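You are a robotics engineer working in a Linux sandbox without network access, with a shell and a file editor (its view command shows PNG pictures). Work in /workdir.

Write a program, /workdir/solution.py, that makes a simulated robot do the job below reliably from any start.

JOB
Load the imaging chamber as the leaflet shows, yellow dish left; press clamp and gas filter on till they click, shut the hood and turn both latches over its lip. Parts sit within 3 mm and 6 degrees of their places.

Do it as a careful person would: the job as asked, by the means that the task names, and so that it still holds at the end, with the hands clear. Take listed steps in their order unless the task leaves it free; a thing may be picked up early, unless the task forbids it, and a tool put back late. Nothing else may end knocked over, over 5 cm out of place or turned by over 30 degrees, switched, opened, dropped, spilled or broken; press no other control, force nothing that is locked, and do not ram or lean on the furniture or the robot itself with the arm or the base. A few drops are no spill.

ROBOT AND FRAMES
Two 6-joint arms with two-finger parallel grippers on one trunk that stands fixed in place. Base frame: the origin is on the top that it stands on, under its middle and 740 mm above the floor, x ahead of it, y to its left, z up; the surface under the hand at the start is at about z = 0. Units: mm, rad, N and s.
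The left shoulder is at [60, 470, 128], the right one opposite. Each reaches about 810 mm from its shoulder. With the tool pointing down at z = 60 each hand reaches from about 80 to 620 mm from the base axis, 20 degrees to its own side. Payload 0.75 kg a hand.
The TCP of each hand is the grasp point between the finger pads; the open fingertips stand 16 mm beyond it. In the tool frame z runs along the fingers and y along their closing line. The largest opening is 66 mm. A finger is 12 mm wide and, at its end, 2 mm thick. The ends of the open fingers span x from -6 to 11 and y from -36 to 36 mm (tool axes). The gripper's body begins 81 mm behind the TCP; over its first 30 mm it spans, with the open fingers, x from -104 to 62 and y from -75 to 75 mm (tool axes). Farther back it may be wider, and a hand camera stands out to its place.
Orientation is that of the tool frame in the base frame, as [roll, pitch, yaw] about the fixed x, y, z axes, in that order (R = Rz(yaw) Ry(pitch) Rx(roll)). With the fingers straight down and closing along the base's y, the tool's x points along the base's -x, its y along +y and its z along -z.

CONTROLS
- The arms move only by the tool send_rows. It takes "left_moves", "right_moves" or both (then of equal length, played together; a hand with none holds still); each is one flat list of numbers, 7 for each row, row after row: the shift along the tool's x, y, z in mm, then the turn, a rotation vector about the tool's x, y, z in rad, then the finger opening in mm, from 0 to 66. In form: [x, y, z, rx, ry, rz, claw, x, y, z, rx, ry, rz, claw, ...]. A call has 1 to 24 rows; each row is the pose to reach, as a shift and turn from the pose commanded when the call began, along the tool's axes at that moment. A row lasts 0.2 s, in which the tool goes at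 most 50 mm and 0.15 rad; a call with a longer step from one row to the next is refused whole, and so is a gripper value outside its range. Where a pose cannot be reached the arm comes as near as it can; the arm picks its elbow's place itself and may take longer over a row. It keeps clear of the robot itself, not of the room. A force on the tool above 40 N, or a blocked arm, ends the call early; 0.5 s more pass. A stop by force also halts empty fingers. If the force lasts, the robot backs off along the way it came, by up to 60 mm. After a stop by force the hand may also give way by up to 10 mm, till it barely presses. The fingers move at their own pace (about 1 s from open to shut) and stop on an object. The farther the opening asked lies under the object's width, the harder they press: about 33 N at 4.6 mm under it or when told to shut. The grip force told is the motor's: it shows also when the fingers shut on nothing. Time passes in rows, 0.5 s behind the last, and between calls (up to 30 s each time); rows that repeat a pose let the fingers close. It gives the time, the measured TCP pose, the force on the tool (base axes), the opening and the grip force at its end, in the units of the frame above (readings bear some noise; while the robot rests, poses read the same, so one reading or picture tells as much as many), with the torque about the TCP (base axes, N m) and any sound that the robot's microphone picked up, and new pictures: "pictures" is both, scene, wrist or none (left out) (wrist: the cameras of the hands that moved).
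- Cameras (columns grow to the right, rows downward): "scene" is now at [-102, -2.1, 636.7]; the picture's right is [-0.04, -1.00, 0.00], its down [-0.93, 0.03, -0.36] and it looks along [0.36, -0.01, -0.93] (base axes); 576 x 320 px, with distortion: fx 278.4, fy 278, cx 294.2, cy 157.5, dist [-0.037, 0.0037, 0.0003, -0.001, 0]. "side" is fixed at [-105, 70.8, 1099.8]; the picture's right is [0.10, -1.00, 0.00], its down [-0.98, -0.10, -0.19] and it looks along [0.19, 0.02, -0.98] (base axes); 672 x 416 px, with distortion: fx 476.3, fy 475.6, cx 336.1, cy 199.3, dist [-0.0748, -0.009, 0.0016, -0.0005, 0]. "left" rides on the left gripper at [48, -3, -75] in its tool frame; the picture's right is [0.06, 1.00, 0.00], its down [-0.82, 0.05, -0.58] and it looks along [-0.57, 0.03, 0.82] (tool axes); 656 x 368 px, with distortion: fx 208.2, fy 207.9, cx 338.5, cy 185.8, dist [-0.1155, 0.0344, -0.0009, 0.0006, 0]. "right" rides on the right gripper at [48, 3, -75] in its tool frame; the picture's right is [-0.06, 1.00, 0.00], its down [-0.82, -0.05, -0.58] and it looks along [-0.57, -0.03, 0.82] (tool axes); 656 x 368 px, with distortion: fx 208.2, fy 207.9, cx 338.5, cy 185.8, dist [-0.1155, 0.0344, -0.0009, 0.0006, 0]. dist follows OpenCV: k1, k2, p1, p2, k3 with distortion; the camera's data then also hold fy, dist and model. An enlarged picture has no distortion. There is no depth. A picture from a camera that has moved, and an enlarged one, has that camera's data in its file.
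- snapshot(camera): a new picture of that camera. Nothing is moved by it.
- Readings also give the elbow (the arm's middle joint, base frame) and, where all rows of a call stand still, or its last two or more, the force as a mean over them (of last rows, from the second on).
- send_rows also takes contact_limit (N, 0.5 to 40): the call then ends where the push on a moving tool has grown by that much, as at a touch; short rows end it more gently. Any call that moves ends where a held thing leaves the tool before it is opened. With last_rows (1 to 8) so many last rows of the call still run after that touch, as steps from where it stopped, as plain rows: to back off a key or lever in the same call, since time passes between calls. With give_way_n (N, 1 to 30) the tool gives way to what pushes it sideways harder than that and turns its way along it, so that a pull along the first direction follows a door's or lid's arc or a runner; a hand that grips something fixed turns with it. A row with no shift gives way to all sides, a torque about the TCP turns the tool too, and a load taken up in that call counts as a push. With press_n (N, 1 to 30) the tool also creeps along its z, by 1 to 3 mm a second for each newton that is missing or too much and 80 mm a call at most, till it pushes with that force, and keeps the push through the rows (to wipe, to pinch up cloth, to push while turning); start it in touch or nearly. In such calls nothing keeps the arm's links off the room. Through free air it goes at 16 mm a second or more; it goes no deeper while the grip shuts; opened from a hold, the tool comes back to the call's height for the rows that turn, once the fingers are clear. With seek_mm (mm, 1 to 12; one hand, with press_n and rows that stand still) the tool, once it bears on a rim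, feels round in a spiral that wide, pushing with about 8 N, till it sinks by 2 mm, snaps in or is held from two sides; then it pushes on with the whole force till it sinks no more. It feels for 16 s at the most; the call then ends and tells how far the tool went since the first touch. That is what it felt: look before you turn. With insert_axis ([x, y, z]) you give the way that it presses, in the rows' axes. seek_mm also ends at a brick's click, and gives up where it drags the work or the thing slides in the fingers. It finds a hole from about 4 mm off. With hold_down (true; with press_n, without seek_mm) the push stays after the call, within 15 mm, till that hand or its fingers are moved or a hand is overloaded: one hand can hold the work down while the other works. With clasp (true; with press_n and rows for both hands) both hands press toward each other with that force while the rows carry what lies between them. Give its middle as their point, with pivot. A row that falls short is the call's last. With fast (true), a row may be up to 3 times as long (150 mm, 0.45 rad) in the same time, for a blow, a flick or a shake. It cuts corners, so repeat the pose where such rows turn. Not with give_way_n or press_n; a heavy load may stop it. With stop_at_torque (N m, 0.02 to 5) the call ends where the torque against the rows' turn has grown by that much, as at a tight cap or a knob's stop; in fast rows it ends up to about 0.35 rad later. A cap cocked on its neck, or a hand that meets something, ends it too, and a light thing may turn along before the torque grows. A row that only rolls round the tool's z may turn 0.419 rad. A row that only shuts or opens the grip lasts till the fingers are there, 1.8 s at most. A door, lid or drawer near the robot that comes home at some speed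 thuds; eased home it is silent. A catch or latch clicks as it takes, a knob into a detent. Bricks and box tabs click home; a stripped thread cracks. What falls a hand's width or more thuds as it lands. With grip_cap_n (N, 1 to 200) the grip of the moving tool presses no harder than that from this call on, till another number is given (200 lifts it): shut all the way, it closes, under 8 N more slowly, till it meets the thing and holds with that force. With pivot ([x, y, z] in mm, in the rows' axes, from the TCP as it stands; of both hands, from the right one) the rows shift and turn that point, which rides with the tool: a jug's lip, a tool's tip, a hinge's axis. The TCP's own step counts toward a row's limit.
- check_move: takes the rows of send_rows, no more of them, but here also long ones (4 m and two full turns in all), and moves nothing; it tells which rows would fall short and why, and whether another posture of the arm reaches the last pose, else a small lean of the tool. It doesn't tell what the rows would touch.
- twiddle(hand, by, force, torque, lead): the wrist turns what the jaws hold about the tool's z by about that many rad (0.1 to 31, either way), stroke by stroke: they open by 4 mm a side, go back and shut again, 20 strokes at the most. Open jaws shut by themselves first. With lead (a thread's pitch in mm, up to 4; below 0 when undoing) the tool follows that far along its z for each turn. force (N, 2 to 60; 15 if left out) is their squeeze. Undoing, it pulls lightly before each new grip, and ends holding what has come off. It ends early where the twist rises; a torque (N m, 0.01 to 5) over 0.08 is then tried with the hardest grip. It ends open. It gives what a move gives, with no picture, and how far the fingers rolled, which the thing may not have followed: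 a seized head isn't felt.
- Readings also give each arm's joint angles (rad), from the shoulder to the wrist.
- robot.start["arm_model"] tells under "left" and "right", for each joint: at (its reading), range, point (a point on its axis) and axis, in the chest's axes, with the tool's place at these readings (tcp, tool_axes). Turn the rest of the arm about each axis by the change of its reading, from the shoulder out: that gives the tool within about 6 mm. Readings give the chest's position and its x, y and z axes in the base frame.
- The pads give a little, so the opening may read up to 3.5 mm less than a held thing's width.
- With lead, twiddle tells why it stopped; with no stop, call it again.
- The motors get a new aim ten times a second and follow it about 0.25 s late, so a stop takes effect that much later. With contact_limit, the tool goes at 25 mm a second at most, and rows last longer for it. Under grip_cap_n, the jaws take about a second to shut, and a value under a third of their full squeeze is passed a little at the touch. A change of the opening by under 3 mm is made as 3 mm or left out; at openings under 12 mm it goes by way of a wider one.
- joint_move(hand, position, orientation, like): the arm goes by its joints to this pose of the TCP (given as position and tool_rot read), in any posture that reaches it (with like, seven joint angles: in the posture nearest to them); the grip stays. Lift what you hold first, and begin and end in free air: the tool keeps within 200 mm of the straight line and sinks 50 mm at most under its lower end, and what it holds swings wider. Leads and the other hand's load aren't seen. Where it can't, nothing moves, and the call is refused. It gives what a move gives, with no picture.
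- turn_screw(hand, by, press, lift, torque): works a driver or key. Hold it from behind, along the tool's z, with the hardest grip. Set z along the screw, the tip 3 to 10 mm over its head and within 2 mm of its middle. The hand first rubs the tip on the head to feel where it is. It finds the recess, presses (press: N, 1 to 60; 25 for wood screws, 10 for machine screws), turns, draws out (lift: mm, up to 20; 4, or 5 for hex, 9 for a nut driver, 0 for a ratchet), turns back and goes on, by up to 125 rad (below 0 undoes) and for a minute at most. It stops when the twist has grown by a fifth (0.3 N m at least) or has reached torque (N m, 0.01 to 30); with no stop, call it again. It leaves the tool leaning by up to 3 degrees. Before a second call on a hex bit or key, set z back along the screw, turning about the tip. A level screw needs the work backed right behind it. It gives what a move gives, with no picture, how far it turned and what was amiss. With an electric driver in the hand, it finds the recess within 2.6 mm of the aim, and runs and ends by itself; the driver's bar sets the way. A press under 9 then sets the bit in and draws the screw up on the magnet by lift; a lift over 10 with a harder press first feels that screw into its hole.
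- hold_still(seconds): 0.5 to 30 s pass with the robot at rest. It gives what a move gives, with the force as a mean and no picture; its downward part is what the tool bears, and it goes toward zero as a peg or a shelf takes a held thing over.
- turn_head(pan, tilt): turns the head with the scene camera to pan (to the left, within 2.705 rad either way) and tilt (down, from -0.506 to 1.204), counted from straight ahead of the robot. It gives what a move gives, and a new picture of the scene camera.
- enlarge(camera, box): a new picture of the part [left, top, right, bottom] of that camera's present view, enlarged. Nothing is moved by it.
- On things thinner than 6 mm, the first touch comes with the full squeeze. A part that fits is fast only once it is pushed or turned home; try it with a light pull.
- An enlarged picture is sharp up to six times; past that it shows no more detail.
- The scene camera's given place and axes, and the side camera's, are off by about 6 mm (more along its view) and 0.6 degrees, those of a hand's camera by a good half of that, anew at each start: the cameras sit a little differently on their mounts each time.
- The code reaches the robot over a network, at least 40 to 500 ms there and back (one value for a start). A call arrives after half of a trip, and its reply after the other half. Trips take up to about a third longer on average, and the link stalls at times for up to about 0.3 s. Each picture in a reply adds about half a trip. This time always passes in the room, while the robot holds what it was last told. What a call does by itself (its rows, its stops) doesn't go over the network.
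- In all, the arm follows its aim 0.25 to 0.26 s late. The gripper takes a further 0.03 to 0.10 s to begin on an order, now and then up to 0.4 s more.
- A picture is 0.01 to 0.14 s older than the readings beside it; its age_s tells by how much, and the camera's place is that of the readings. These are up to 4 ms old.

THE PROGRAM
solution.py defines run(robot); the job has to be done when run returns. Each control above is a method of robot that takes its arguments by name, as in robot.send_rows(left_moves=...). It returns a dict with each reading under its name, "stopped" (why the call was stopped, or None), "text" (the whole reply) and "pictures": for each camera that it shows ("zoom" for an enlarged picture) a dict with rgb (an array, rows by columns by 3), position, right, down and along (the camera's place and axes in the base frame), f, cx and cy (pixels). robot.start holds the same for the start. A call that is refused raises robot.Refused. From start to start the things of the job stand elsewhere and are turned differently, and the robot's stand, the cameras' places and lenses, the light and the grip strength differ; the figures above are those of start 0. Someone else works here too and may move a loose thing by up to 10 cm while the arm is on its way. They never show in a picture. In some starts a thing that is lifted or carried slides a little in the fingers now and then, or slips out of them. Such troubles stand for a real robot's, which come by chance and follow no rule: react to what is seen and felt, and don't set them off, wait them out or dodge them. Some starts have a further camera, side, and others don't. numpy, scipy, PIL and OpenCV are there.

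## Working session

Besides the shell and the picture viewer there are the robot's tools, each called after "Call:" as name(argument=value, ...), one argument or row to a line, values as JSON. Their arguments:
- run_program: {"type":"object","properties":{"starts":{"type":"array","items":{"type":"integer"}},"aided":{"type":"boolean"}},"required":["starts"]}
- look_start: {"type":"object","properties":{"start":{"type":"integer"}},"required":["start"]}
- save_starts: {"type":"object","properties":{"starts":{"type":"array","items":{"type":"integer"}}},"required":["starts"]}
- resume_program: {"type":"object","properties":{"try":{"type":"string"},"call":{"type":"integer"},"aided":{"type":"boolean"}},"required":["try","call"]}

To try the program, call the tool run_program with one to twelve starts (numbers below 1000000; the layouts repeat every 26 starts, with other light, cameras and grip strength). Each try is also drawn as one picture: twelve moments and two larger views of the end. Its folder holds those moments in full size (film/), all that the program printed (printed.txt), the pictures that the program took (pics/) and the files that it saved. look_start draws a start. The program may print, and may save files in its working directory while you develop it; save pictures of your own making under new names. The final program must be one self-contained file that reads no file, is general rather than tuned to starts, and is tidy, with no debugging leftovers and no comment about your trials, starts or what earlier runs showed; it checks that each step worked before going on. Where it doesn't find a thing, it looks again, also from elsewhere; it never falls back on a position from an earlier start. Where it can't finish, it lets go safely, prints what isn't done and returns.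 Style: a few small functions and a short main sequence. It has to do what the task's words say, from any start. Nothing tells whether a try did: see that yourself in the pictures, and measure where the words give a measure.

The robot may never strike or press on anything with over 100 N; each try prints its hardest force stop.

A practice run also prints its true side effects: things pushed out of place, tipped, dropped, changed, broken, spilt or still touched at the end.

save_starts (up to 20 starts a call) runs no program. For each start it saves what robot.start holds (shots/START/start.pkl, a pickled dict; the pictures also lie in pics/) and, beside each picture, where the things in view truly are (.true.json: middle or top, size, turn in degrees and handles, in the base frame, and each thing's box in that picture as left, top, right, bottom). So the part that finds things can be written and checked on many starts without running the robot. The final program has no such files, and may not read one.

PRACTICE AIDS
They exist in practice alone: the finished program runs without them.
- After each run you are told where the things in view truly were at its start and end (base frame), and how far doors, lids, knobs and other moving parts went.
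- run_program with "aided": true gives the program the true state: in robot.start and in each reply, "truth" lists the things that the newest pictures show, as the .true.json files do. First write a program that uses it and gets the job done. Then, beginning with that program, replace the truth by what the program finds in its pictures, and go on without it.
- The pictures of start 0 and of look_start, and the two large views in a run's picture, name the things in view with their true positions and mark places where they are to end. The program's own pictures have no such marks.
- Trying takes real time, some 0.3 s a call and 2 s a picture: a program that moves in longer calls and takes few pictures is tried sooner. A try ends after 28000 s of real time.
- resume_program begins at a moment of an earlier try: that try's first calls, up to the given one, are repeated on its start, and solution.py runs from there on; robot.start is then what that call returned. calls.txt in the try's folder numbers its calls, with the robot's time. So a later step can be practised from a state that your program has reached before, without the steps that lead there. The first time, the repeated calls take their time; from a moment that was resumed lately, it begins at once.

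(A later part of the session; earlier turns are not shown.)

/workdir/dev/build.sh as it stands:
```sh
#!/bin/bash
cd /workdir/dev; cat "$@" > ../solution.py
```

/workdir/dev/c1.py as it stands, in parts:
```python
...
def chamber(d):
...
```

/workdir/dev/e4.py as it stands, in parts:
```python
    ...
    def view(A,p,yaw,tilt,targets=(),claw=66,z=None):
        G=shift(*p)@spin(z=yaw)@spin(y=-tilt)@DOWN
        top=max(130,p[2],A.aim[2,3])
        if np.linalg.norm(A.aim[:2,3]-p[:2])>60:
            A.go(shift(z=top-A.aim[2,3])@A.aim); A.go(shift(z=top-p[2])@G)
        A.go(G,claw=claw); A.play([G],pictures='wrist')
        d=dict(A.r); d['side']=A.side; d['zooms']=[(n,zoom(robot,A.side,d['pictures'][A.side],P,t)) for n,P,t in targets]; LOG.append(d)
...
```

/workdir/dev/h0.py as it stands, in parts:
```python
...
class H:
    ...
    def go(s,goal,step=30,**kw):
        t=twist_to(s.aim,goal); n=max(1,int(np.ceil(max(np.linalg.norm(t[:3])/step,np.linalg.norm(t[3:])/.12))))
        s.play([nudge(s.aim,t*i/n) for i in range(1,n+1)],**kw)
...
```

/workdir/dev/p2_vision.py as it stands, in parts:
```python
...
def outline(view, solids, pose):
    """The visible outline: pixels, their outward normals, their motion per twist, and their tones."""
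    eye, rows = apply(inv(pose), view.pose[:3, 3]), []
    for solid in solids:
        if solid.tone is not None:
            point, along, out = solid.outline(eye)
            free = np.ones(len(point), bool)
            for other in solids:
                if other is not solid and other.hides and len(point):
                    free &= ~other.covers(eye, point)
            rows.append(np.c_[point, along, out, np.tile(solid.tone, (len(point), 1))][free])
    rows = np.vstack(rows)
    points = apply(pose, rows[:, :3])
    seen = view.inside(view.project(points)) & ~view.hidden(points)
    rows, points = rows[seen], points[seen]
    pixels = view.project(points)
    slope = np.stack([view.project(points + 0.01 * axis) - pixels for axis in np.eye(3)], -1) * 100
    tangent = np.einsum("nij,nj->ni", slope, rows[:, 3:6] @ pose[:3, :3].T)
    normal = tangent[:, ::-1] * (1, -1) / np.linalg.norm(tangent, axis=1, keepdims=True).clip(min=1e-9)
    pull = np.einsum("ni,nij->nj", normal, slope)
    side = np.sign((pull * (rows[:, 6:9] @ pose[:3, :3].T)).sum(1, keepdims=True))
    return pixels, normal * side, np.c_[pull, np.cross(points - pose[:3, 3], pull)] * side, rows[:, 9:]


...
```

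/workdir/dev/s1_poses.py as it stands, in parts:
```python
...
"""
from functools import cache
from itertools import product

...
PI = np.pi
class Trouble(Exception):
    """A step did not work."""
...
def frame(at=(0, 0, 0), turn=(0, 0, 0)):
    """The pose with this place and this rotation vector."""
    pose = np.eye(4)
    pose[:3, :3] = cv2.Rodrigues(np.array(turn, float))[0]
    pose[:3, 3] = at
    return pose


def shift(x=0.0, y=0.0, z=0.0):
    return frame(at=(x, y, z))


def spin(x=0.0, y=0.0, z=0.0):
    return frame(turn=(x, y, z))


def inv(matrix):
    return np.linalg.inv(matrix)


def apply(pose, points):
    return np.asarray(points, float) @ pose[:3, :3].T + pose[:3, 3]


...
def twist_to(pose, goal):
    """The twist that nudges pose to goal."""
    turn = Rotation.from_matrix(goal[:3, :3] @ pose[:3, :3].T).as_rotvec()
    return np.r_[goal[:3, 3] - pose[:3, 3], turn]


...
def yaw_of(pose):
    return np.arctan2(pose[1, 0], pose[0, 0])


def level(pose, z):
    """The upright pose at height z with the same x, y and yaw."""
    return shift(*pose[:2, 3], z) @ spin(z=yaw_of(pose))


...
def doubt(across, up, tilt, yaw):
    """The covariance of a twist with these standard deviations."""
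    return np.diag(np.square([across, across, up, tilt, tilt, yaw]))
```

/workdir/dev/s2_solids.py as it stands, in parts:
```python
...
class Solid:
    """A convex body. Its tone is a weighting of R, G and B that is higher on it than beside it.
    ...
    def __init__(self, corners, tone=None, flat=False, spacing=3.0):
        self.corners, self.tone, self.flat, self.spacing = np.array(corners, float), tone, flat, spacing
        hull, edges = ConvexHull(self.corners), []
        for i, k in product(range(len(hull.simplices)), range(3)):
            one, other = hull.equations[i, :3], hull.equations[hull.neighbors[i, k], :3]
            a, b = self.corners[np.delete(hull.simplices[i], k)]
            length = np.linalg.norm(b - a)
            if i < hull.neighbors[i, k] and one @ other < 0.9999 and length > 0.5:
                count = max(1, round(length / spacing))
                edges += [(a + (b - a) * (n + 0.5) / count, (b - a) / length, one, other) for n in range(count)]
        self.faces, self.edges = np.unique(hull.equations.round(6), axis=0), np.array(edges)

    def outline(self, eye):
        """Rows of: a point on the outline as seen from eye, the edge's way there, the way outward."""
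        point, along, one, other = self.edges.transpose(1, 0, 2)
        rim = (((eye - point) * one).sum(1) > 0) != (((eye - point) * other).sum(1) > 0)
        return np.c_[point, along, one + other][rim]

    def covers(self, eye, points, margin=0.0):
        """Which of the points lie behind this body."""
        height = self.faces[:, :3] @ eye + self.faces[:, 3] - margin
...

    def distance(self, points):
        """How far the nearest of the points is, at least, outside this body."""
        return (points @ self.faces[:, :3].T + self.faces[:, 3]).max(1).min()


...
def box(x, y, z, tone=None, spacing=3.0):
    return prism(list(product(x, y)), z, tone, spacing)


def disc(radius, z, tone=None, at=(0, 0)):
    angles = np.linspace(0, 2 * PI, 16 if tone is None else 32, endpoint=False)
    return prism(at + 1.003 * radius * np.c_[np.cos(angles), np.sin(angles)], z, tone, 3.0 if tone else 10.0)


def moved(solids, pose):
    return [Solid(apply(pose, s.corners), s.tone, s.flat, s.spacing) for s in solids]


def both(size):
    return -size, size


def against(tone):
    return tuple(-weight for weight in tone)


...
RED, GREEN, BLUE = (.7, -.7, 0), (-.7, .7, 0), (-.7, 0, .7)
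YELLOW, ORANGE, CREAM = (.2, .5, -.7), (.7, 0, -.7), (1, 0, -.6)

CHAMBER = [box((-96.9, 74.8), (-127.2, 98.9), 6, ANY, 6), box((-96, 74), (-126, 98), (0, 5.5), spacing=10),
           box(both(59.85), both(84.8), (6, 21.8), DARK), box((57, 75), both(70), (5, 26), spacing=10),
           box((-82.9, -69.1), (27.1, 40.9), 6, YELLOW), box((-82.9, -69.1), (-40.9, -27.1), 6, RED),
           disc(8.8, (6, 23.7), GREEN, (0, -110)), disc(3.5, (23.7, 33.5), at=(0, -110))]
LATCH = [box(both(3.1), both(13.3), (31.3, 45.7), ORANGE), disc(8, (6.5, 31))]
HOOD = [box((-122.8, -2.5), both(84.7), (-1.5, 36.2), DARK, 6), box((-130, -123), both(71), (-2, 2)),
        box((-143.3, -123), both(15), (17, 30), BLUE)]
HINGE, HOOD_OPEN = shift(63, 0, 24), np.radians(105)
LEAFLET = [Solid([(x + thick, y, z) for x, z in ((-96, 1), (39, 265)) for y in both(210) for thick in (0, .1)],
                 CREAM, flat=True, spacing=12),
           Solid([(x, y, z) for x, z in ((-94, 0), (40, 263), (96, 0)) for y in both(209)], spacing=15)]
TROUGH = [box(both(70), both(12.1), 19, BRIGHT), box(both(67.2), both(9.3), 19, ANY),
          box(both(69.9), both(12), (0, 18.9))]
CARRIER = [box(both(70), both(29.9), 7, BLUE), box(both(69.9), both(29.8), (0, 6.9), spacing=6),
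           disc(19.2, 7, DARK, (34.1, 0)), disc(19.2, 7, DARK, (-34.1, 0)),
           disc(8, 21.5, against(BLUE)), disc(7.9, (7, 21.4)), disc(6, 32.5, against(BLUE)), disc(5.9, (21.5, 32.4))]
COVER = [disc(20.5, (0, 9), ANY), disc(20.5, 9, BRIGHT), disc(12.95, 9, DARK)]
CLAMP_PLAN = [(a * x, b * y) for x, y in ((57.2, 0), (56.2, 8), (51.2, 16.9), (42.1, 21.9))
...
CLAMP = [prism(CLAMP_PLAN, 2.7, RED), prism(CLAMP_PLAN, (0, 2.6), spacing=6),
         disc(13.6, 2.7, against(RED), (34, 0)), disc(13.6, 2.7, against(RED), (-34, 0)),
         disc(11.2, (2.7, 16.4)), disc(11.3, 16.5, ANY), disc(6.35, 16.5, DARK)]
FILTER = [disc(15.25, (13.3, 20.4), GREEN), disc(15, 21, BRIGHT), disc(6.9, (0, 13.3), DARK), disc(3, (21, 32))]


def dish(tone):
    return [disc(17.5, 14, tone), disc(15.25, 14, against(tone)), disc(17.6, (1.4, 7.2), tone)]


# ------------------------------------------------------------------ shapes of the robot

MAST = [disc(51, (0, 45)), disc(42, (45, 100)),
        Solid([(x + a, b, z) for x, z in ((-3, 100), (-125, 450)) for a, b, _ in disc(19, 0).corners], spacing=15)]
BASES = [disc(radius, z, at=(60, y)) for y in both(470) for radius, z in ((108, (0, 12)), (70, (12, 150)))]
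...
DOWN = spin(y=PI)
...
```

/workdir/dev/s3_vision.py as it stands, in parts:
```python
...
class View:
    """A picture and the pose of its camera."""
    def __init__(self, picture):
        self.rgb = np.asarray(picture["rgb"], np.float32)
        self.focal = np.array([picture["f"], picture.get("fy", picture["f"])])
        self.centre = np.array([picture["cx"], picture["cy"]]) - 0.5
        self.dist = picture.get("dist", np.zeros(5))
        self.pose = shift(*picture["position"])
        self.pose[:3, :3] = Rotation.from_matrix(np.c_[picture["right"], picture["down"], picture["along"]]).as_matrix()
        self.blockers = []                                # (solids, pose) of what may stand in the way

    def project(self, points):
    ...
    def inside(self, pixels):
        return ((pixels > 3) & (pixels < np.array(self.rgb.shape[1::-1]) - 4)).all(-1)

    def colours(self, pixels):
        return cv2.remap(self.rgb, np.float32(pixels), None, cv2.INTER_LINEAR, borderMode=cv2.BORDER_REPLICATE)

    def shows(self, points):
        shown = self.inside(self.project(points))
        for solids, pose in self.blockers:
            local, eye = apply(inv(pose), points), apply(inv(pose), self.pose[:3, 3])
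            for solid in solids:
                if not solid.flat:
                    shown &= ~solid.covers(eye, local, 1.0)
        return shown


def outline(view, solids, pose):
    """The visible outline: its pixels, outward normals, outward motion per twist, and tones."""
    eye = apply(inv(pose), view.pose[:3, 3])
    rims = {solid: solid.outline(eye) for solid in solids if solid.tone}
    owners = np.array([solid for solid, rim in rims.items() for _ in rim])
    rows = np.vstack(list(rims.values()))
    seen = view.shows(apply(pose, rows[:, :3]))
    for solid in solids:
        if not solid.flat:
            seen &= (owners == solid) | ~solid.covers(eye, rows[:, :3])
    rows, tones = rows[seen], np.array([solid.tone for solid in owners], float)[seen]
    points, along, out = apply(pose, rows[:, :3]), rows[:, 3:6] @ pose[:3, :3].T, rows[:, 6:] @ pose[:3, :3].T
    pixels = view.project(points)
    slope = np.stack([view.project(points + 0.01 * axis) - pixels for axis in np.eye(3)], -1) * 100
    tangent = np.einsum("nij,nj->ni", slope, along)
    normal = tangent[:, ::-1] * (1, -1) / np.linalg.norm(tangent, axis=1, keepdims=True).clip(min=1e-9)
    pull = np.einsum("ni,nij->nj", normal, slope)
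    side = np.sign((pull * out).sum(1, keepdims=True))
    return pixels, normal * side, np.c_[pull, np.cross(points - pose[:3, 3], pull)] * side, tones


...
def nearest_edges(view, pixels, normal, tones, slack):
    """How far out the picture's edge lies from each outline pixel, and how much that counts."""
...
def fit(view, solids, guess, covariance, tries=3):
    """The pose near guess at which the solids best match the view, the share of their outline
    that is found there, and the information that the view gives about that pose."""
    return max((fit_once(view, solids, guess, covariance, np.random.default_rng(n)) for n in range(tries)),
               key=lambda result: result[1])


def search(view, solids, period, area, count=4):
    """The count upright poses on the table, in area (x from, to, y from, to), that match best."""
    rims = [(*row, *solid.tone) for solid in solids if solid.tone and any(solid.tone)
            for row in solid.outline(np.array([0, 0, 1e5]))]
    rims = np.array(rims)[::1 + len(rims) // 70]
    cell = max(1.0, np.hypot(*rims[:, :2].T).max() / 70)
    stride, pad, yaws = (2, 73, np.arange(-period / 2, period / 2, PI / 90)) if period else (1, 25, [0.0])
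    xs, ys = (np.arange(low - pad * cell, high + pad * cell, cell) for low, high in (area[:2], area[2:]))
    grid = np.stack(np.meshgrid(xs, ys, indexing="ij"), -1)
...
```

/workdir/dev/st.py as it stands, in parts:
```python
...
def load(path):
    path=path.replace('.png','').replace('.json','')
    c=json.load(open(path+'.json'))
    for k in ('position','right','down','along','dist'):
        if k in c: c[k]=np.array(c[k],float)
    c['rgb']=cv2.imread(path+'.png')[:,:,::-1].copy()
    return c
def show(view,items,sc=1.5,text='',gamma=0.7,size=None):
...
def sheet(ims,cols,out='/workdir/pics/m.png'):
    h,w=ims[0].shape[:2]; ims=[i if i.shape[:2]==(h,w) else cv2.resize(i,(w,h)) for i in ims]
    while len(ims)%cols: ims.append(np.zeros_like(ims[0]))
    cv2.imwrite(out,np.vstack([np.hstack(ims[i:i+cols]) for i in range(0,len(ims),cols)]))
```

View /workdir/pics/m.png

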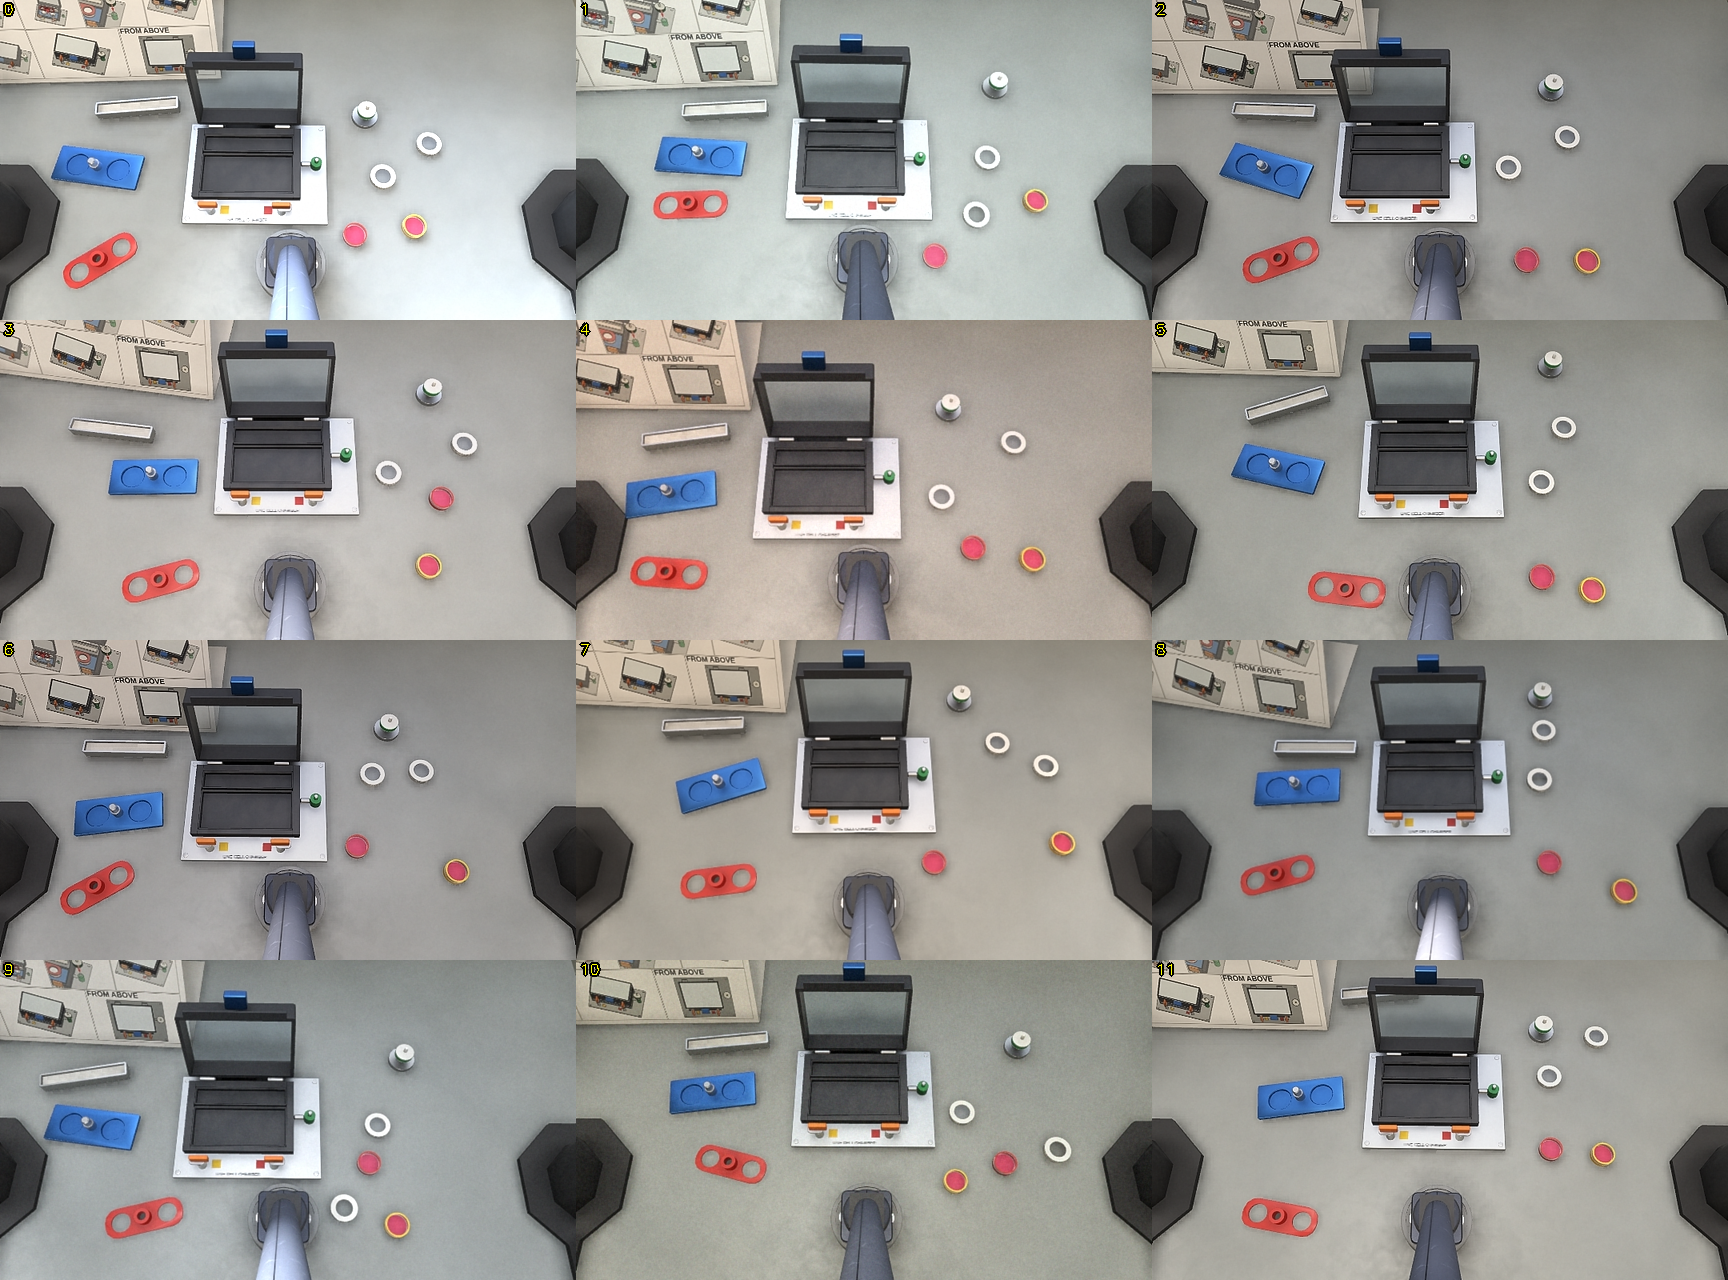

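```bash
cd /workdir/dev; python3 - <<'EOF'
import re
s=open('s2_solids.py').read()
s=s.replace('''        self.faces, self.edges = np.unique(hull.equations.round(6), axis=0), np.array(edges)
''','''        self.faces, self.edges = np.unique(hull.equations.round(6), axis=0), np.array(edges)
        self.points = np.r_[self.corners, self.edges[::max(1, round(6 / spacing)), 0]]

    def moved(self, pose):
        twin = copy(self)
        twin.corners, twin.points = apply(pose, self.corners), apply(pose, self.points)
        twin.faces, twin.edges = self.faces @ inv(pose), self.edges @ pose[:3, :3].T
        twin.edges[:, 0] += pose[:3, 3]
        return twin
''')
s=s.replace('''        self.corners, self.tone, self.flat, self.spacing = np.array(corners, float), tone, flat, spacing
''','''        self.corners, self.tone, self.flat = np.array(corners, float), tone, flat
''')
s=s.replace('''    return [Solid(apply(pose, s.corners), s.tone, s.flat, s.spacing) for s in solids]
''','''    return [solid.moved(pose) for solid in solids]
''')
s=s.replace('''    def distance(self, points):
        """How far the nearest of the points is, at least, outside this body."""
        return (points @ self.faces[:, :3].T + self.faces[:, 3]).max(1).min()
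''','''    def distance(self, points):
        """How far the nearest of the points is, at least, outside this body."""
        return (self.faces[:, :3] @ points.T + self.faces[:, 3:]).max(0).min()
''')
s=s.replace('''def dish(tone):
    return [disc(17.5, 14, tone), disc(15.25, 14, against(tone)), disc(17.6, (1.4, 7.2), tone)]
''','''PEG = [disc(21.7, (0, 8))]


def dish(tone):
    return [disc(17.5, 14, tone), disc(15.25, 14, against(ORANGE)), disc(17.6, (1.4, 7.2), tone),
            disc(15, (7.2, 13.9))]
''').replace("disc(3, (21, 32))]\n\n\nPEG","disc(3, (21, 32))]\nPEG")
s=s.replace('''YELLOW, ORANGE, CREAM = (.2, .5, -.7), (.7, 0, -.7), (1, 0, -.6)''','''YELLOW, ORANGE, CREAM, PINK = (.2, .5, -.7), (.7, 0, -.7), (1, 0, -.6), (.5, -.9, .4)''')
open('s2_solids.py','w').write(s)
s=open('s1_poses.py').read()
s=s.replace("from functools import cache\n","from copy import copy\nfrom dataclasses import dataclass\nfrom functools import cache\n")
open('s1_poses.py','w').write(s)
s=open('s3_vision.py').read()
s=s.replace('''def outline(view, solids, pose):
    """The visible outline: its pixels, outward normals, outward motion per twist, and tones."""
    eye = apply(inv(pose), view.pose[:3, 3])
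    rims = {solid: solid.outline(eye) for solid in solids if solid.tone}
    owners = np.array([solid for solid, rim in rims.items() for _ in rim])
    rows = np.vstack(list(rims.values()))
    seen = view.shows(apply(pose, rows[:, :3]))
    for solid in solids:
        if not solid.flat:
            seen &= (owners == solid) | ~solid.covers(eye, rows[:, :3])
    rows, tones = rows[seen], np.array([solid.tone for solid in owners], float)[seen]
    points, along, out = apply(pose, rows[:, :3]), rows[:, 3:6] @ pose[:3, :3].T, rows[:, 6:] @ pose[:3, :3].T
''','''def rims(solids, eye):
    """The outline rows of the solids that they do not hide from eye themselves, each with its tone."""
    rows = [np.c_[rim, np.tile((*solid.tone, n), (len(rim), 1))]
            for n, solid in enumerate(solids) if solid.tone for rim in [solid.outline(eye)]]
    rows = np.vstack(rows)
    for n, solid in enumerate(solids):
        if not solid.flat:
            rows = rows[(rows[:, 12] == n) | ~solid.covers(eye, rows[:, :3])]
    return rows[:, :12]


def outline(view, solids, pose):
    """The visible outline: its pixels, outward normals, outward motion per twist, and tones."""
    rows = rims(solids, apply(inv(pose), view.pose[:3, 3]))
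    rows = rows[view.shows(apply(pose, rows[:, :3]))]
    points, along, out = apply(pose, rows[:, :3]), rows[:, 3:6] @ pose[:3, :3].T, rows[:, 6:9] @ pose[:3, :3].T
''').replace("np.cross(points - pose[:3, 3], pull)] * side, tones","np.cross(points - pose[:3, 3], pull)] * side, rows[:, 9:]")
s=s.replace('''        shown = self.inside(self.project(points))
        for solids, pose in self.blockers:
            local, eye = apply(inv(pose), points), apply(inv(pose), self.pose[:3, 3])
            for solid in solids:
                if not solid.flat:
                    shown &= ~solid.covers(eye, local, 1.0)
        return shown
''','''        shown = self.inside(self.project(points))
        for solid in self.blockers:
            if not solid.flat:
                shown[shown] = ~solid.covers(self.pose[:3, 3], points[shown], 1.0)
        return shown
''').replace("self.blockers = []                                # (solids, pose) of what may stand in the way","self.blockers = []                                # solids that may stand in the way")
i=s.index('def search(')
s=s[:i]+'''def search(view, solids, period, area, z=0.0, count=4):
    """The count upright poses at height z, in area (x from, to, y from, to), that match best."""
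    cell = max(1.0, max(np.hypot(*solid.corners[:, :2].T).max() for solid in solids) / 70)
    stride, pad, yaws = (2, 73, np.arange(-period / 2, period / 2, PI / 90)) if period else (1, 25, [0.0])
    xs, ys = (np.arange(low - pad * cell, high + pad * cell, cell) for low, high in (area[:2], area[2:]))
    grid = np.stack(np.meshgrid(xs, ys, indexing="ij"), -1)
    eye = view.pose[:3, 3] - (xs.mean(), ys.mean(), z)

    @cache
    def rectified(height):
        points = np.c_[grid.reshape(-1, 2), np.full(grid.size // 2, z + height)]
        shown = view.shows(points.reshape(len(xs), len(ys), 3)[::4, ::4].reshape(-1, 3))
        shown = shown.reshape(grid[::4, ::4, 0].shape).repeat(4, 0).repeat(4, 1)[:len(xs), :len(ys), None]
        return np.where(shown, view.colours(view.project(points).reshape(grid.shape)), np.nan)

    @cache
    def toned(height, tone):
        return rectified(height) @ np.float32(tone)

    def probe(row, yaw, outward):
        i, j = pad + np.rint(spin(z=yaw)[:2, :2] @ (row[:2] / cell + outward * row[6:8])).astype(int)
        picture = toned(3 * cell * round(row[2] / 3 / cell), tuple(row[9:]))
        return picture[i:i + len(xs) - 2 * pad:stride, j:j + len(ys) - 2 * pad:stride]

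    def match(yaw):
        rows = rims(solids, apply(spin(z=-yaw), eye))
        rows = rows[rows[:, 9:].any(1)]
        return np.nansum([(probe(row, yaw, -1.3) - probe(row, yaw, 1.3)).clip(-20, 20)
                          for row in rows[::1 + len(rows) // 70]], 0)

    scores = np.array([match(yaw) for yaw in yaws])
    best, places, poses = scores.max(0), grid[pad:-pad:stride, pad:-pad:stride], []
    for _ in range(count):
        i, j = np.unravel_index(best.argmax(), best.shape)
        poses.append(shift(*places[i, j], z) @ spin(z=yaws[scores[:, i, j].argmax()]))
        best[np.linalg.norm(places - places[i, j], axis=-1) < 25 * cell] = -np.inf
    return poses


'''
open('s3_vision.py','w').write(s)
EOF
cat > t2.py <<'EOF'
exec(open('st.py').read())
CH=CHAMBER+moved(HOOD,HINGE@spin(y=HOOD_OPEN))+moved(LATCH,shift(-78,55))+moved(LATCH,shift(-78,-55))
ims=[]
for s in map(int,sys.argv[1:]):
    d=pickle.load(open(f'../runs/014_start{s}/log.pkl','rb')); v=View(d['all']); w=View(d['scene'])
    tr={}
    for t in d['truth']: tr.setdefault(t['name'],[]).append(t)
    t0=time.time()
    c=search(v,CHAMBER,2*PI,(60,400,-200,200),0,1)
    t1=time.time()
    res=[fit(v,CH,p,doubt(6,6,.012,.04)) for p in c]
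    t2=time.time()
    P,q,_=max(res,key=lambda r:r[1])
    print(s,'chamber',P[:3,3],Rotation.from_matrix(P[:3,:3]).as_rotvec(degrees=True),'%.2f'%q,'t %.2f %.2f'%(t1-t0,t2-t1))
    L=level(P,0); w.pose=v.pose=L@inv(P)@v.pose
    items=[(CH,L)]
    w.blockers=v.blockers=moved(CH,L)+MAST+BASES
    line=''
    for name,sol,per,z in(('leaflet',LEAFLET,2*PI,0),('wick trough',TROUGH,PI,0),('dish carrier',CARRIER,PI,0),('dish clamp',CLAMP,PI,0),('imaging dish',dish(against(PINK)),0,0),('imaging dish',dish(PINK),0,0),('dish cover',COVER,0,0),('gas filter',FILTER,0,8)):
        t0=time.time(); u=w if name=='leaflet' else v
        c=search(u,sol,per,(-80,550,-450,450),z,3)
        t1=time.time()
        res=[fit(u,sol,p,doubt(6 if name=='leaflet' else 3,.5,.003,.04),1) for p in c]
        t2=time.time()
        out=[]
        for P,q,_ in res:
            e=min(np.hypot(*(P[:2,3]-t['centre'][:2])) for t in tr.get(name,[dict(centre=[0,0])]))
            out.append('%.2f/%.0f'%(q,e))
            if q>.6: items.append((sol,P))
        if name=='leaflet': v.blockers=v.blockers+moved(LEAFLET,res[0][0])
        line+=' | '+name.split()[-1][:4]+' '+' '.join(out)+' %.0fs'%(t1-t0)
    print(line)
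    ims.append(show(v,items,sc=1.5,text=str(s),gamma=1))
sheet(ims,2)
EOF
python3 t2.py 0 1 4 11
```

```text
0 chamber [159.77  65.54  -5.79] [ 0.18  0.25 -0.55] 0.89 t 0.92 0.23
 | leaf 0.18/388 0.89/8 0.04/392 2s | trou 0.78/8 0.60/34 0.56/24 3s | carr 0.98/7 0.43/42 0.38/27 3s | clam 0.16/475 0.28/355 0.29/459 3s | dish 0.10/36 0.09/25 0.14/33 1s | dish 0.64/7 0.18/474 0.20/416 1s | cove 0.95/9 0.97/10 0.69/104 0s | filt 0.65/9 0.37/471 0.56/411 1s
1 chamber [165.    21.99   2.4 ] [ 0.92 -0.26 -0.4 ] 0.90 t 0.71 0.19
 | leaf 0.26/390 0.93/3 0.29/430 2s | trou 0.77/1 0.55/31 0.55/27 3s | carr 0.95/1 0.36/35 0.42/25 3s | clam 0.99/1 0.73/30 0.30/35 3s | dish 0.32/412 0.11/29 0.13/30 1s | dish 0.59/3 0.16/6 0.15/458 1s | cove 0.96/3 0.95/4 0.59/134 0s | filt 0.64/4 0.22/571 0.59/537 1s
4 chamber [163.72  71.63  10.69] [ 0.13 -0.25 -0.03] 0.88 t 0.80 0.20
 | leaf 0.14/402 0.88/2 0.14/438 2s | trou 0.77/3 0.56/30 0.55/26 3s | carr 0.98/4 0.42/35 0.40/34 3s | clam 0.25/351 0.24/434 0.24/418 3s | dish 0.11/31 0.09/29 0.10/32 1s | dish 0.58/1 0.14/5 0.14/531 1s | cove 0.92/3 0.94/3 0.71/122 0s | filt 0.62/3 0.49/439 0.36/502 1s
11 chamber [214.31  24.37   4.34] [ 0.56 -0.08 -0.48] 0.89 t 0.77 0.21
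 | leaf 0.36/456 0.08/432 0.87/4 2s | trou 0.48/245 0.57/299 0.46/217 3s | carr 0.95/4 0.36/37 0.32/72 3s | clam 0.98/5 0.26/32 0.24/62 3s | dish 0.25/457 0.26/396 0.12/432 1s | dish 0.27/400 0.18/5 0.50/6 1s | cove 0.97/6 0.96/5 0.62/88 1s | filt 0.35/556 0.64/5 0.41/509 1s
```

```bash
cd /workdir/dev; python3 - <<'EOF'
s=open('s2_solids.py').read()
i=s.index('\n\ndef dish(tone)'); j=s.index('# ------------------------------------------------------------------ shapes of the robot')
s=s[:i]+'\n\n'+s[j:]
s=s.replace("COVER = [","DISH = [disc(17.5, 14, ORANGE), disc(15.25, 14, against(ORANGE)), disc(17.6, (1.4, 7.2), ORANGE), disc(15, (7.2, 13.9))]\nCOVER = [")
s=s.replace("YELLOW, ORANGE, CREAM, PINK = (.2, .5, -.7), (.7, 0, -.7), (1, 0, -.6), (.5, -.9, .4)","YELLOW, ORANGE, CREAM = (.2, .5, -.7), (.7, 0, -.7), (1, 0, -.6)")
open('s2_solids.py','w').write(s)
EOF
cat > s4_cell.py <<'EOF'
# ------------------------------------------------------------------ the things on the table

TABLE = (-110, 560, -450, 450)                            # where things are looked for: x from, to, y from, to


@dataclass(eq=False)
class Thing:
    name: str
    solids: list
    period: float = 2 * PI                                # the turn after which it looks the same; 0 if round
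    rest: float = 0.0                                     # the height at which it waits
    yellow: bool = None                                   # tells the dishes apart
    pose: np.ndarray = None
    fixed: bool = False                                   # it belongs to the chamber, or sits in it

    def body(self):
        return moved(self.solids, self.pose)


@dataclass(eq=False)
class Part(Thing):
    base: Thing = None                                    # what it is set on
    seat: np.ndarray = None                               # its pose on that base
    entry: float = 0.0                                    # how far over the seat it first meets the base
    width: float = 0.0                                    # its width where it is gripped
    tips: float = 0.0                                     # the height of the fingertips over its bottom
    clicks: bool = False


def leaflet_parts(chamber):
    """The parts in the leaflet's order."""
    across = spin(z=PI / 2)
    trough = Part("trough", TROUGH, PI, base=chamber, seat=shift(33, 0, 14) @ across, entry=8, width=24, tips=11)
    carrier = Part("carrier", CARRIER, PI, base=chamber, seat=shift(-19, 0, 14) @ across, entry=8, width=16, tips=11)
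    dishes = [Part(f"{colour} dish", DISH, 0, yellow=colour == "yellow", base=carrier, seat=shift(x, 0, 3),
                   entry=4, width=35, tips=6.5) for colour, x in (("yellow", 34), ("red", -34))]
    covers = [Part(f"cover of the {dish.name}", COVER, 0, base=dish, seat=shift(z=7.5), entry=7, width=41, tips=2.5)
              for dish in dishes]
    clamp = Part("clamp", CLAMP, PI, base=carrier, seat=shift(z=21.5), entry=13, width=22.5, tips=5, clicks=True)
    gas_filter = Part("gas filter", FILTER, 0, rest=8, base=chamber, seat=shift(0, -110, 23.7), entry=10,
                      width=30.5, tips=10, clicks=True)
    return [trough, carrier, *dishes, *covers, clamp, gas_filter]


def has_yellow_rim(view, pose):
    rim = apply(pose, disc(16.4, 14).corners)
    red, green, blue = np.median(view.colours(view.project(rim)[None])[0], axis=0)
    return green - blue > 0.25 * (red - blue)


class Cell:
    """What is known of the things, and the cameras that look for them."""

    def __init__(self, robot):
        self.robot, self.mounts = robot, {}
        self.chamber = Thing("chamber", CHAMBER, fixed=True)
        self.hood = Thing("hood", HOOD, fixed=True)
        self.latches = [Thing(f"{side} latch", LATCH, PI, fixed=True) for side in ("left", "right")]
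        self.leaflet, self.peg = Thing("leaflet", LEAFLET), Thing("peg", PEG)
        self.parts = leaflet_parts(self.chamber)
        self.hands = [Hand(self, side) for side in ("left", "right")]

    def known(self, but=None):
        things = [self.chamber, self.hood, *self.latches, self.leaflet, self.peg, *self.parts]
        return [thing for thing in things if thing.pose is not None and thing is not but]

    def bodies(self, but=None):
        return MAST + BASES + [solid for thing in self.known(but) for solid in thing.body()]

    def landmarks(self, but=None):
        """The chamber with all that sits in it, in its own frame."""
        return [solid for thing in self.known(but) if thing.fixed
                for solid in moved(thing.solids, inv(self.chamber.pose) @ thing.pose)]

    def hood_at(self, angle):
        return self.chamber.pose @ HINGE @ spin(y=angle)

    def set_chamber(self, pose):
        self.chamber.pose = pose
        self.hood.pose = self.hood_at(HOOD_OPEN)
        for latch, y in zip(self.latches, (55, -55)):
            latch.pose = pose @ shift(-78, y)

    def picture(self, camera, whole=None, around=None):
        """A view from the head or side camera: all of it, or enlarged around some points."""
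        if whole is None:
            view = View(self.robot.snapshot(camera=camera)["pictures"][camera])
        else:
            pixels = whole.project(around)
            limits = np.clip([pixels.min(0) - 6, pixels.max(0) + 6], 0, whole.rgb.shape[1::-1])
            view = View(self.robot.enlarge(camera=camera, box=limits.ravel().tolist())["pictures"]["zoom"])
        view.pose = view.pose @ self.mounts.get(camera, np.eye(4))
        return view

    def close_up(self, camera, whole, solids, pose):
        corners = apply(pose, np.vstack([solid.corners for solid in solids]))
        return self.picture(camera, whole, corners)

    def find_chamber(self):
        """Finds the chamber, and by it the errors of the head and side cameras."""
        for camera in [name for name in ("scene", "side") if name in self.robot.start["pictures"]]:
            whole = self.picture(camera)
            guesses = search(whole, CHAMBER, 2 * PI, (60, 460, -250, 250)) if not self.mounts else [self.chamber.pose]
            for guess in guesses:
                self.set_chamber(guess)
                view = self.close_up(camera, whole, self.landmarks(), guess)
                pose, quality, _ = fit(view, self.landmarks(), guess, doubt(12, 12, .015, .025), tries=6)
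                if quality > 0.65:
                    self.set_chamber(guess if self.mounts else level(pose, 0))
                    self.mounts[camera] = inv(view.pose) @ self.chamber.pose @ inv(pose) @ view.pose
                    break
            if not self.mounts:
                raise Trouble("the chamber is not found")

    def outlooks(self):
        """Ever more views of the table: the camera's name, its whole view, and the view to search."""
        for camera in self.mounts:
            whole = self.picture(camera)
            yield camera, whole, self.picture(camera, whole, box(TABLE[:2], both(400), 0).corners)

    def find(self, thing):
        """Looks for a loose thing all over the table."""
        last, thing.pose = thing.pose, None
        for camera, whole, wide in self.outlooks():
            wide = whole if thing is self.leaflet else wide
            wide.blockers = self.bodies()
            for guess in search(wide, thing.solids, thing.period, TABLE, thing.rest, 5):
                if any(np.linalg.norm((other.pose - guess)[:3, 3]) < 15 for other in self.known(self.peg)):
                    continue
                view = self.close_up(camera, whole, thing.solids, guess)
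                view.blockers = wide.blockers
                pose, quality, _ = fit(view, thing.solids, guess, doubt(4, .7, .004, .04))
                if quality > 0.7 and thing.yellow in (None, has_yellow_rim(view, pose)):
                    thing.pose = level(pose, thing.rest)
                    return
        raise Trouble(f"the {thing.name} is not found")


EOF
cat > zs.py <<'EOF'

class Hand:
    def __init__(s,*a): pass
def run(robot):
    import pickle
    R=H(robot,'right'); L=H(robot,'left')
    for A,y in((L,470),(R,-470)):
        A.go(shift(250,A.aim[1,3],max(260,A.aim[2,3]))@DOWN); A.go(shift(250,y,260)@DOWN)
    r=robot.turn_head(pan=0,tilt=1.2)
    cell=Cell(robot)
    cell.find_chamber(); print(cell.chamber.pose[:3,3],list(cell.mounts))
    for t in [cell.leaflet,*cell.parts]:
        try: cell.find(t); print(t.name,t.pose[:3,3],round(np.degrees(yaw_of(t.pose))))
        except Trouble as e: print(e)
    dump()
EOF
cat > z0.py <<'EOF'

import pickle as _pk, time as _time
np.set_printoptions(precision=1, suppress=True, linewidth=220)
_LOG=[]; _fit=fit; _OUT=open('log.txt','w')
def log(*a): print(*a,file=_OUT,flush=True)
def _show(view,solids,pose,text,sc=1.5):
    im=(255*(view.rgb/255)**0.75).astype(np.uint8)
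    im=cv2.resize(im,None,fx=sc,fy=sc,interpolation=cv2.INTER_CUBIC)[:,:,::-1].copy()
    px,nr,_,tones=outline(view,solids,pose)
    if len(px):
        gap,w=nearest_edges(view,px,nr,tones,.8)
        for u,k in zip(px,w): cv2.circle(im,tuple(np.round(((u+0.5)*sc-0.5)*16).astype(int).tolist()),14,(0,255,0) if k>.15 else (255,0,255),-1,cv2.LINE_AA,4)
    cv2.putText(im,text,(3,14),0,0.5,(0,0,0),3); cv2.putText(im,text,(3,14),0,0.5,(0,255,255),1)
    return im
def fit(view,solids,guess,covariance,tries=3):
    r=_fit(view,solids,guess,covariance,tries); n=len(_LOG)
    name=next((k for k,v in globals().items() if v is solids),'marks' if len(solids)>8 else 'other')
    t=twist_to(guess,r[0]); npx=len(outline(view,solids,r[0])[0])
    text='fit %d %s q=%.2f n=%d d=%s %s'%(n,name,r[1],npx,t[:3],np.degrees(t[3:])); log('   ',text)
    cv2.imwrite('fit_%03d.jpg'%n,_show(view,solids,r[0],text),[1,88])
    _LOG.append(dict(name=name,rgb=view.rgb.astype(np.uint8),focal=view.focal,centre=view.centre,dist=view.dist,view=view.pose,guess=guess,cov=covariance,pose=r[0],q=r[1]))
    return r
def dump(): _pk.dump(_LOG,open('fits.pkl','wb'))
EOF
./build.sh s1_poses.py s2_solids.py s3_vision.py s4_cell.py h0.py z0.py zs.py
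```

```text
(no output)
```

Call:
run_program(
  starts=[4,11],
  aided=true,
)

```text
start 4: the program ran to its end; ended at 45 s after 40 calls; force stops 0; side effects: none; picture: runs/015_start4/film.png
truly, at the start (base frame, mm): wick trough middle [240.0, 294.0, 10.0], turned -81.0 degrees; dish carrier middle [141.0, 305.0, 17.0], turned -81.0 degrees; imaging dish middle [36.0, -251.0, 7.0], turned -88.0 degrees; dish cover middle [136.0, -123.0, 5.0], turned -83.0 degrees; imaging dish middle [53.0, -165.0, 7.0], turned -64.0 degrees; dish cover middle [232.0, -248.0, 5.0], turned -62.0 degrees; dish clamp middle [16.0, 290.0, 8.0], turned -94.0 degrees; gas filter middle [297.0, -145.0, 24.0], turned -105.0 degrees; chamber hood middle [266.0, 70.0, 85.0], turned to 105.0 degrees (shut 0.0, open 105.0); leaflet middle [394.0, 403.0, 133.0], turned -91.0 degrees; filter peg middle [297.0, -145.0, 7.0], turned -105.0 degrees; right hood latch middle [87.0, 14.0, 38.0], turned to 0.0 degrees (shut 90.0, open 0.0); left hood latch middle [87.0, 126.0, 38.0], turned to 0.0 degrees (shut 90.0, open 0.0)
truly, at the end (base frame, mm): wick trough middle [240.0, 294.0, 10.0], turned -81.0 degrees; dish carrier middle [141.0, 305.0, 17.0], turned -81.0 degrees; imaging dish middle [36.0, -251.0, 7.0], turned -88.0 degrees; dish cover middle [136.0, -123.0, 5.0], turned -83.0 degrees; imaging dish middle [53.0, -165.0, 7.0], turned -64.0 degrees; dish cover middle [232.0, -248.0, 5.0], turned -62.0 degrees; dish clamp middle [16.0, 290.0, 8.0], turned -94.0 degrees; gas filter middle [297.0, -145.0, 24.0], turned -105.0 degrees; leaflet middle [394.0, 403.0, 133.0], turned -91.0 degrees; filter peg middle [297.0, -145.0, 7.0], turned -105.0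 degrees; chamber hood middle [266.0, 70.0, 85.0], turned to 105.0 degrees (shut 0.0, open 105.0); left hood latch middle [87.0, 126.0, 38.0], turned to 0.0 degrees (shut 90.0, open 0.0)
truly, parts that move: chamber hood turns from 0 (shut) to 105 (open) degrees: 105 at the start, 105 to 105 on the way, 105 at the end; right hood latch turns from 90 (shut) to 0 (open) degrees: 0 at the start, 0 to 0 on the way, 0 at the end; left hood latch turns from 90 (shut) to 0 (open) degrees: 0 at the start, 0 to 0 on the way, 0 at the end
[163.7  71.9   0. ] ['scene', 'side']
leaflet [392.8 404.8   0. ] -1
trough [238.7 297.2   0. ] -81
carrier [138.9 307.5   0. ] -81
yellow dish [  33.8 -248.4    0. ] 0
red dish [  51.1 -162.2    0. ] 1
cover of the yellow dish [ 134.2 -120.9    0. ] 0
cover of the red dish [ 231.2 -246.6    0. ] 0
clamp [ 13.8 289.6   0. ] 86
gas filter [ 294.9 -142.8    8. ] 0

start 11: the program ran to its end; ended at 44 s after 52 calls; force stops 0; side effects: none; picture: runs/015_start11/film.png
truly, at the start (base frame, mm): wick trough middle [414.0, 108.0, 10.0], turned -83.0 degrees; dish carrier middle [205.0, 227.0, 17.0], turned -81.0 degrees; imaging dish middle [110.0, -260.0, 7.0], turned -69.0 degrees; dish cover middle [249.0, -188.0, 5.0], turned -95.0 degrees; imaging dish middle [118.0, -179.0, 7.0], turned -98.0 degrees; dish cover middle [329.0, -277.0, 5.0], turned -89.0 degrees; dish clamp middle [8.0, 235.0, 8.0], turned -100.0 degrees; gas filter middle [341.0, -181.0, 24.0], turned -58.0 degrees; chamber hood middle [316.0, 20.0, 85.0], turned to 105.0 degrees (shut 0.0, open 105.0); filter peg middle [341.0, -181.0, 7.0], turned -58.0 degrees; right hood latch middle [137.0, -36.0, 38.0], turned to 0.0 degrees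 (shut 90.0, open 0.0); left hood latch middle [137.0, 76.0, 38.0], turned to 0.0 degrees (shut 90.0, open 0.0); leaflet middle [435.0, 407.0, 133.0], turned -90.0 degrees
truly, at the end (base frame, mm): wick trough middle [414.0, 108.0, 10.0], turned -83.0 degrees; dish carrier middle [205.0, 227.0, 17.0], turned -81.0 degrees; imaging dish middle [110.0, -260.0, 7.0], turned -69.0 degrees; dish cover middle [249.0, -188.0, 5.0], turned -95.0 degrees; imaging dish middle [118.0, -179.0, 7.0], turned -98.0 degrees; dish cover middle [329.0, -277.0, 5.0], turned -89.0 degrees; dish clamp middle [8.0, 235.0, 8.0], turned -100.0 degrees; gas filter middle [341.0, -181.0, 24.0], turned -58.0 degrees; leaflet middle [435.0, 407.0, 133.0], turned -90.0 degrees; filter peg middle [341.0, -181.0, 7.0], turned -58.0 degrees
truly, parts that move: chamber hood turns from 0 (shut) to 105 (open) degrees: 105 at the start, 105 to 105 on the way, 105 at the end; right hood latch turns from 90 (shut) to 0 (open) degrees: 0 at the start, 0 to 0 on the way, 0 at the end; left hood latch turns from 90 (shut) to 0 (open) degrees: 0 at the start, 0 to 0 on the way, 0 at the end
[214.2  24.5   0. ] ['scene', 'side']
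leaflet [437.5 409.2   0. ] -1
trough [413.8 111.3   0. ] -83
carrier [205.7 232.2   0. ] -82
yellow dish [ 106.7 -253.7    0. ] 0
red dish [ 114.8 -172.8    0. ] 0
cover of the yellow dish [ 246.5 -183.     0. ] 0
cover of the red dish [ 326.5 -273.7    0. ] 1
clamp [  8.1 239.5   0. ] 80
gas filter [ 338.1 -177.1    8. ] 1
```

```bash
cd /workdir; cat runs/015_start4/log.txt runs/015_start11/log.txt | cut -c1-100; cat dev/mont.py; python3 dev/mont.py pics/m.png 4 0.45 0 runs/015_start11/fit_0*.jpg
```

```text
    fit 0 marks q=0.88 n=552 d=[-1.4 -2.5 11.2] [ 0.2 -0.3 -0. ]
    fit 1 marks q=0.77 n=549 d=[ -6.9 -13.9  -3.1] [-0.3  0.6  0.1]
    fit 2 LEAFLET q=0.17 n=62 d=[2.8 1.4 0. ] [ 0.1 -0.2 -0. ]
    fit 3 LEAFLET q=0.77 n=82 d=[ 1.4  3.8 -0.4] [ 0.3  0.5 -0.5]
    fit 4 TROUGH q=0.95 n=212 d=[-0.4  2.3 -3.8] [-0.6  2.3  0.5]
    fit 5 CARRIER q=0.99 n=250 d=[ 0.9  0.7 -2.4] [-0.2  0.3  1.1]
    fit 6 DISH q=0.80 n=100 d=[-0.9  2.7  0.6] [-0.1 -0.1  0.5]
    fit 7 DISH q=0.87 n=95 d=[-0.2  2.6  1.5] [-0.1 -0.  -0. ]
    fit 8 DISH q=0.81 n=100 d=[-0.9  1.8  0.8] [-0.1 -0.1  0.7]
    fit 9 COVER q=0.75 n=102 d=[ 2.2  0.1 -2. ] [ 0.2  0.3 -0.2]
    fit 10 COVER q=0.80 n=102 d=[ 2.2  0.4 -2. ] [ 0.3  0.4 -0.4]
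    fit 11 CLAMP q=0.78 n=220 d=[-0.2 -0.4  1.5] [-0.1  0.1  1.8]
    fit 12 FILTER q=0.13 n=68 d=[-0.1 -4.  -0.1] [0. 0. 0.]
    fit 13 FILTER q=0.16 n=68 d=[-1.3 -4.6 -0.1] [0. 0. 0.]
    fit 14 FILTER q=0.72 n=74 d=[ 0.9  0.2 -0.5] [ 0.  -0.1  0.4]
    fit 0 marks q=0.89 n=540 d=[-1.2  0.3  4.9] [ 0.6 -0.3 -0.5]
    fit 1 marks q=0.84 n=551 d=[ 0.6 -9.2  1.8] [-0.1  0.3  0.4]
    fit 2 LEAFLET q=0.13 n=96 d=[-1.5  0.5 -0. ] [ 0.   0.  -3.6]
    fit 3 LEAFLET q=0.82 n=79 d=[-0.1  1.6 -0.4] [ 0.3  0.5 -0.6]
    fit 4 TROUGH q=0.40 n=196 d=[-0.4  0.5 -0.8] [-0.1 -0.1 -0.4]
    fit 5 TROUGH q=0.44 n=134 d=[-1.4  1.  -0. ] [-0.  -0.  -0.4]
    fit 6 TROUGH q=0.35 n=191 d=[-1.   0.3  0.2] [-0.  -0.1 -0.5]
    fit 7 TROUGH q=0.29 n=205 d=[-0.8  0.6  0. ] [-0.  -0.  -0.5]
    fit 8 TROUGH q=0.70 n=212 d=[ 0.1  1.2 -3.4] [0.3 1.1 0.7]
    fit 9 CARRIER q=0.99 n=253 d=[ 2.5  1.5 -2.7] [-0.3  0.1  0. ]
    fit 10 DISH q=0.88 n=93 d=[0.7 1.3 0.7] [-0.2 -0.2 -0.4]
    fit 11 DISH q=0.83 n=96 d=[-0.2  2.2  0.9] [-0.1 -0.2 -0.2]
    fit 12 COVER q=0.72 n=102 d=[ 1.5  1.  -1.8] [0.2 0.4 0. ]
    fit 13 COVER q=0.81 n=102 d=[ 2.5 -0.7 -1.9] [0.3 0.4 0.6]
    fit 14 CLAMP q=0.85 n=220 d=[0.1 1.5 0.7] [-0.3  0.1  1.8]
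    fit 15 FILTER q=0.16 n=68 d=[-1.  -4.6 -0.1] [ 0.  0. -0.]
    fit 16 FILTER q=0.19 n=68 d=[-1.5 -3.8 -0.1] [ 0. -0.  0.]
    fit 17 FILTER q=0.69 n=78 d=[ 0.7 -0.1 -0.5] [-0.   0.1 -0.1]
    fit 18 FILTER q=0.19 n=68 d=[ 1.3 -1.   0.1] [ 0.  -0.1 -0. ]
    fit 19 FILTER q=0.21 n=68 d=[ 1.2 -1.6  0.1] [ 0.1 -0.1  0.4]
    fit 20 FILTER q=0.16 n=68 d=[ 0.9  1.2 -0. ] [0.  0.  1.5]
    fit 21 FILTER q=0.19 n=68 d=[ 1.   0.1 -0. ] [-0.  -0.   0.1]
    fit 22 FILTER q=0.74 n=68 d=[ 0.1 -0.1  0.6] [-0.2 -0.2  0.7]
import sys,cv2,numpy as np,glob
# usage: mont.py out cols scale rot files...
out,cols,sc,rot=sys.argv[1],int(sys.argv[2]),float(sys.argv[3]),int(sys.argv[4])
fs=sys.argv[5:]
ims=[]
for f in fs:
    im=cv2.imread(f)
    if rot and 'scene' not in f and 'side' not in f: im=im[::-1,::-1].copy()
    im=cv2.resize(im,(int(656*sc),int(368*sc)),interpolation=cv2.INTER_AREA if sc<1 else cv2.INTER_CUBIC)
    cv2.putText(im,f.split('/')[-1][:-4],(3,14),cv2.FONT_HERSHEY_SIMPLEX,0.45,(0,255,255),1)
    ims.append(im)
while len(ims)%cols: ims.append(np.zeros_like(ims[0]))
cv2.imwrite(out,np.vstack([np.hstack(ims[i:i+cols]) for i in range(0,len(ims),cols)]))
```

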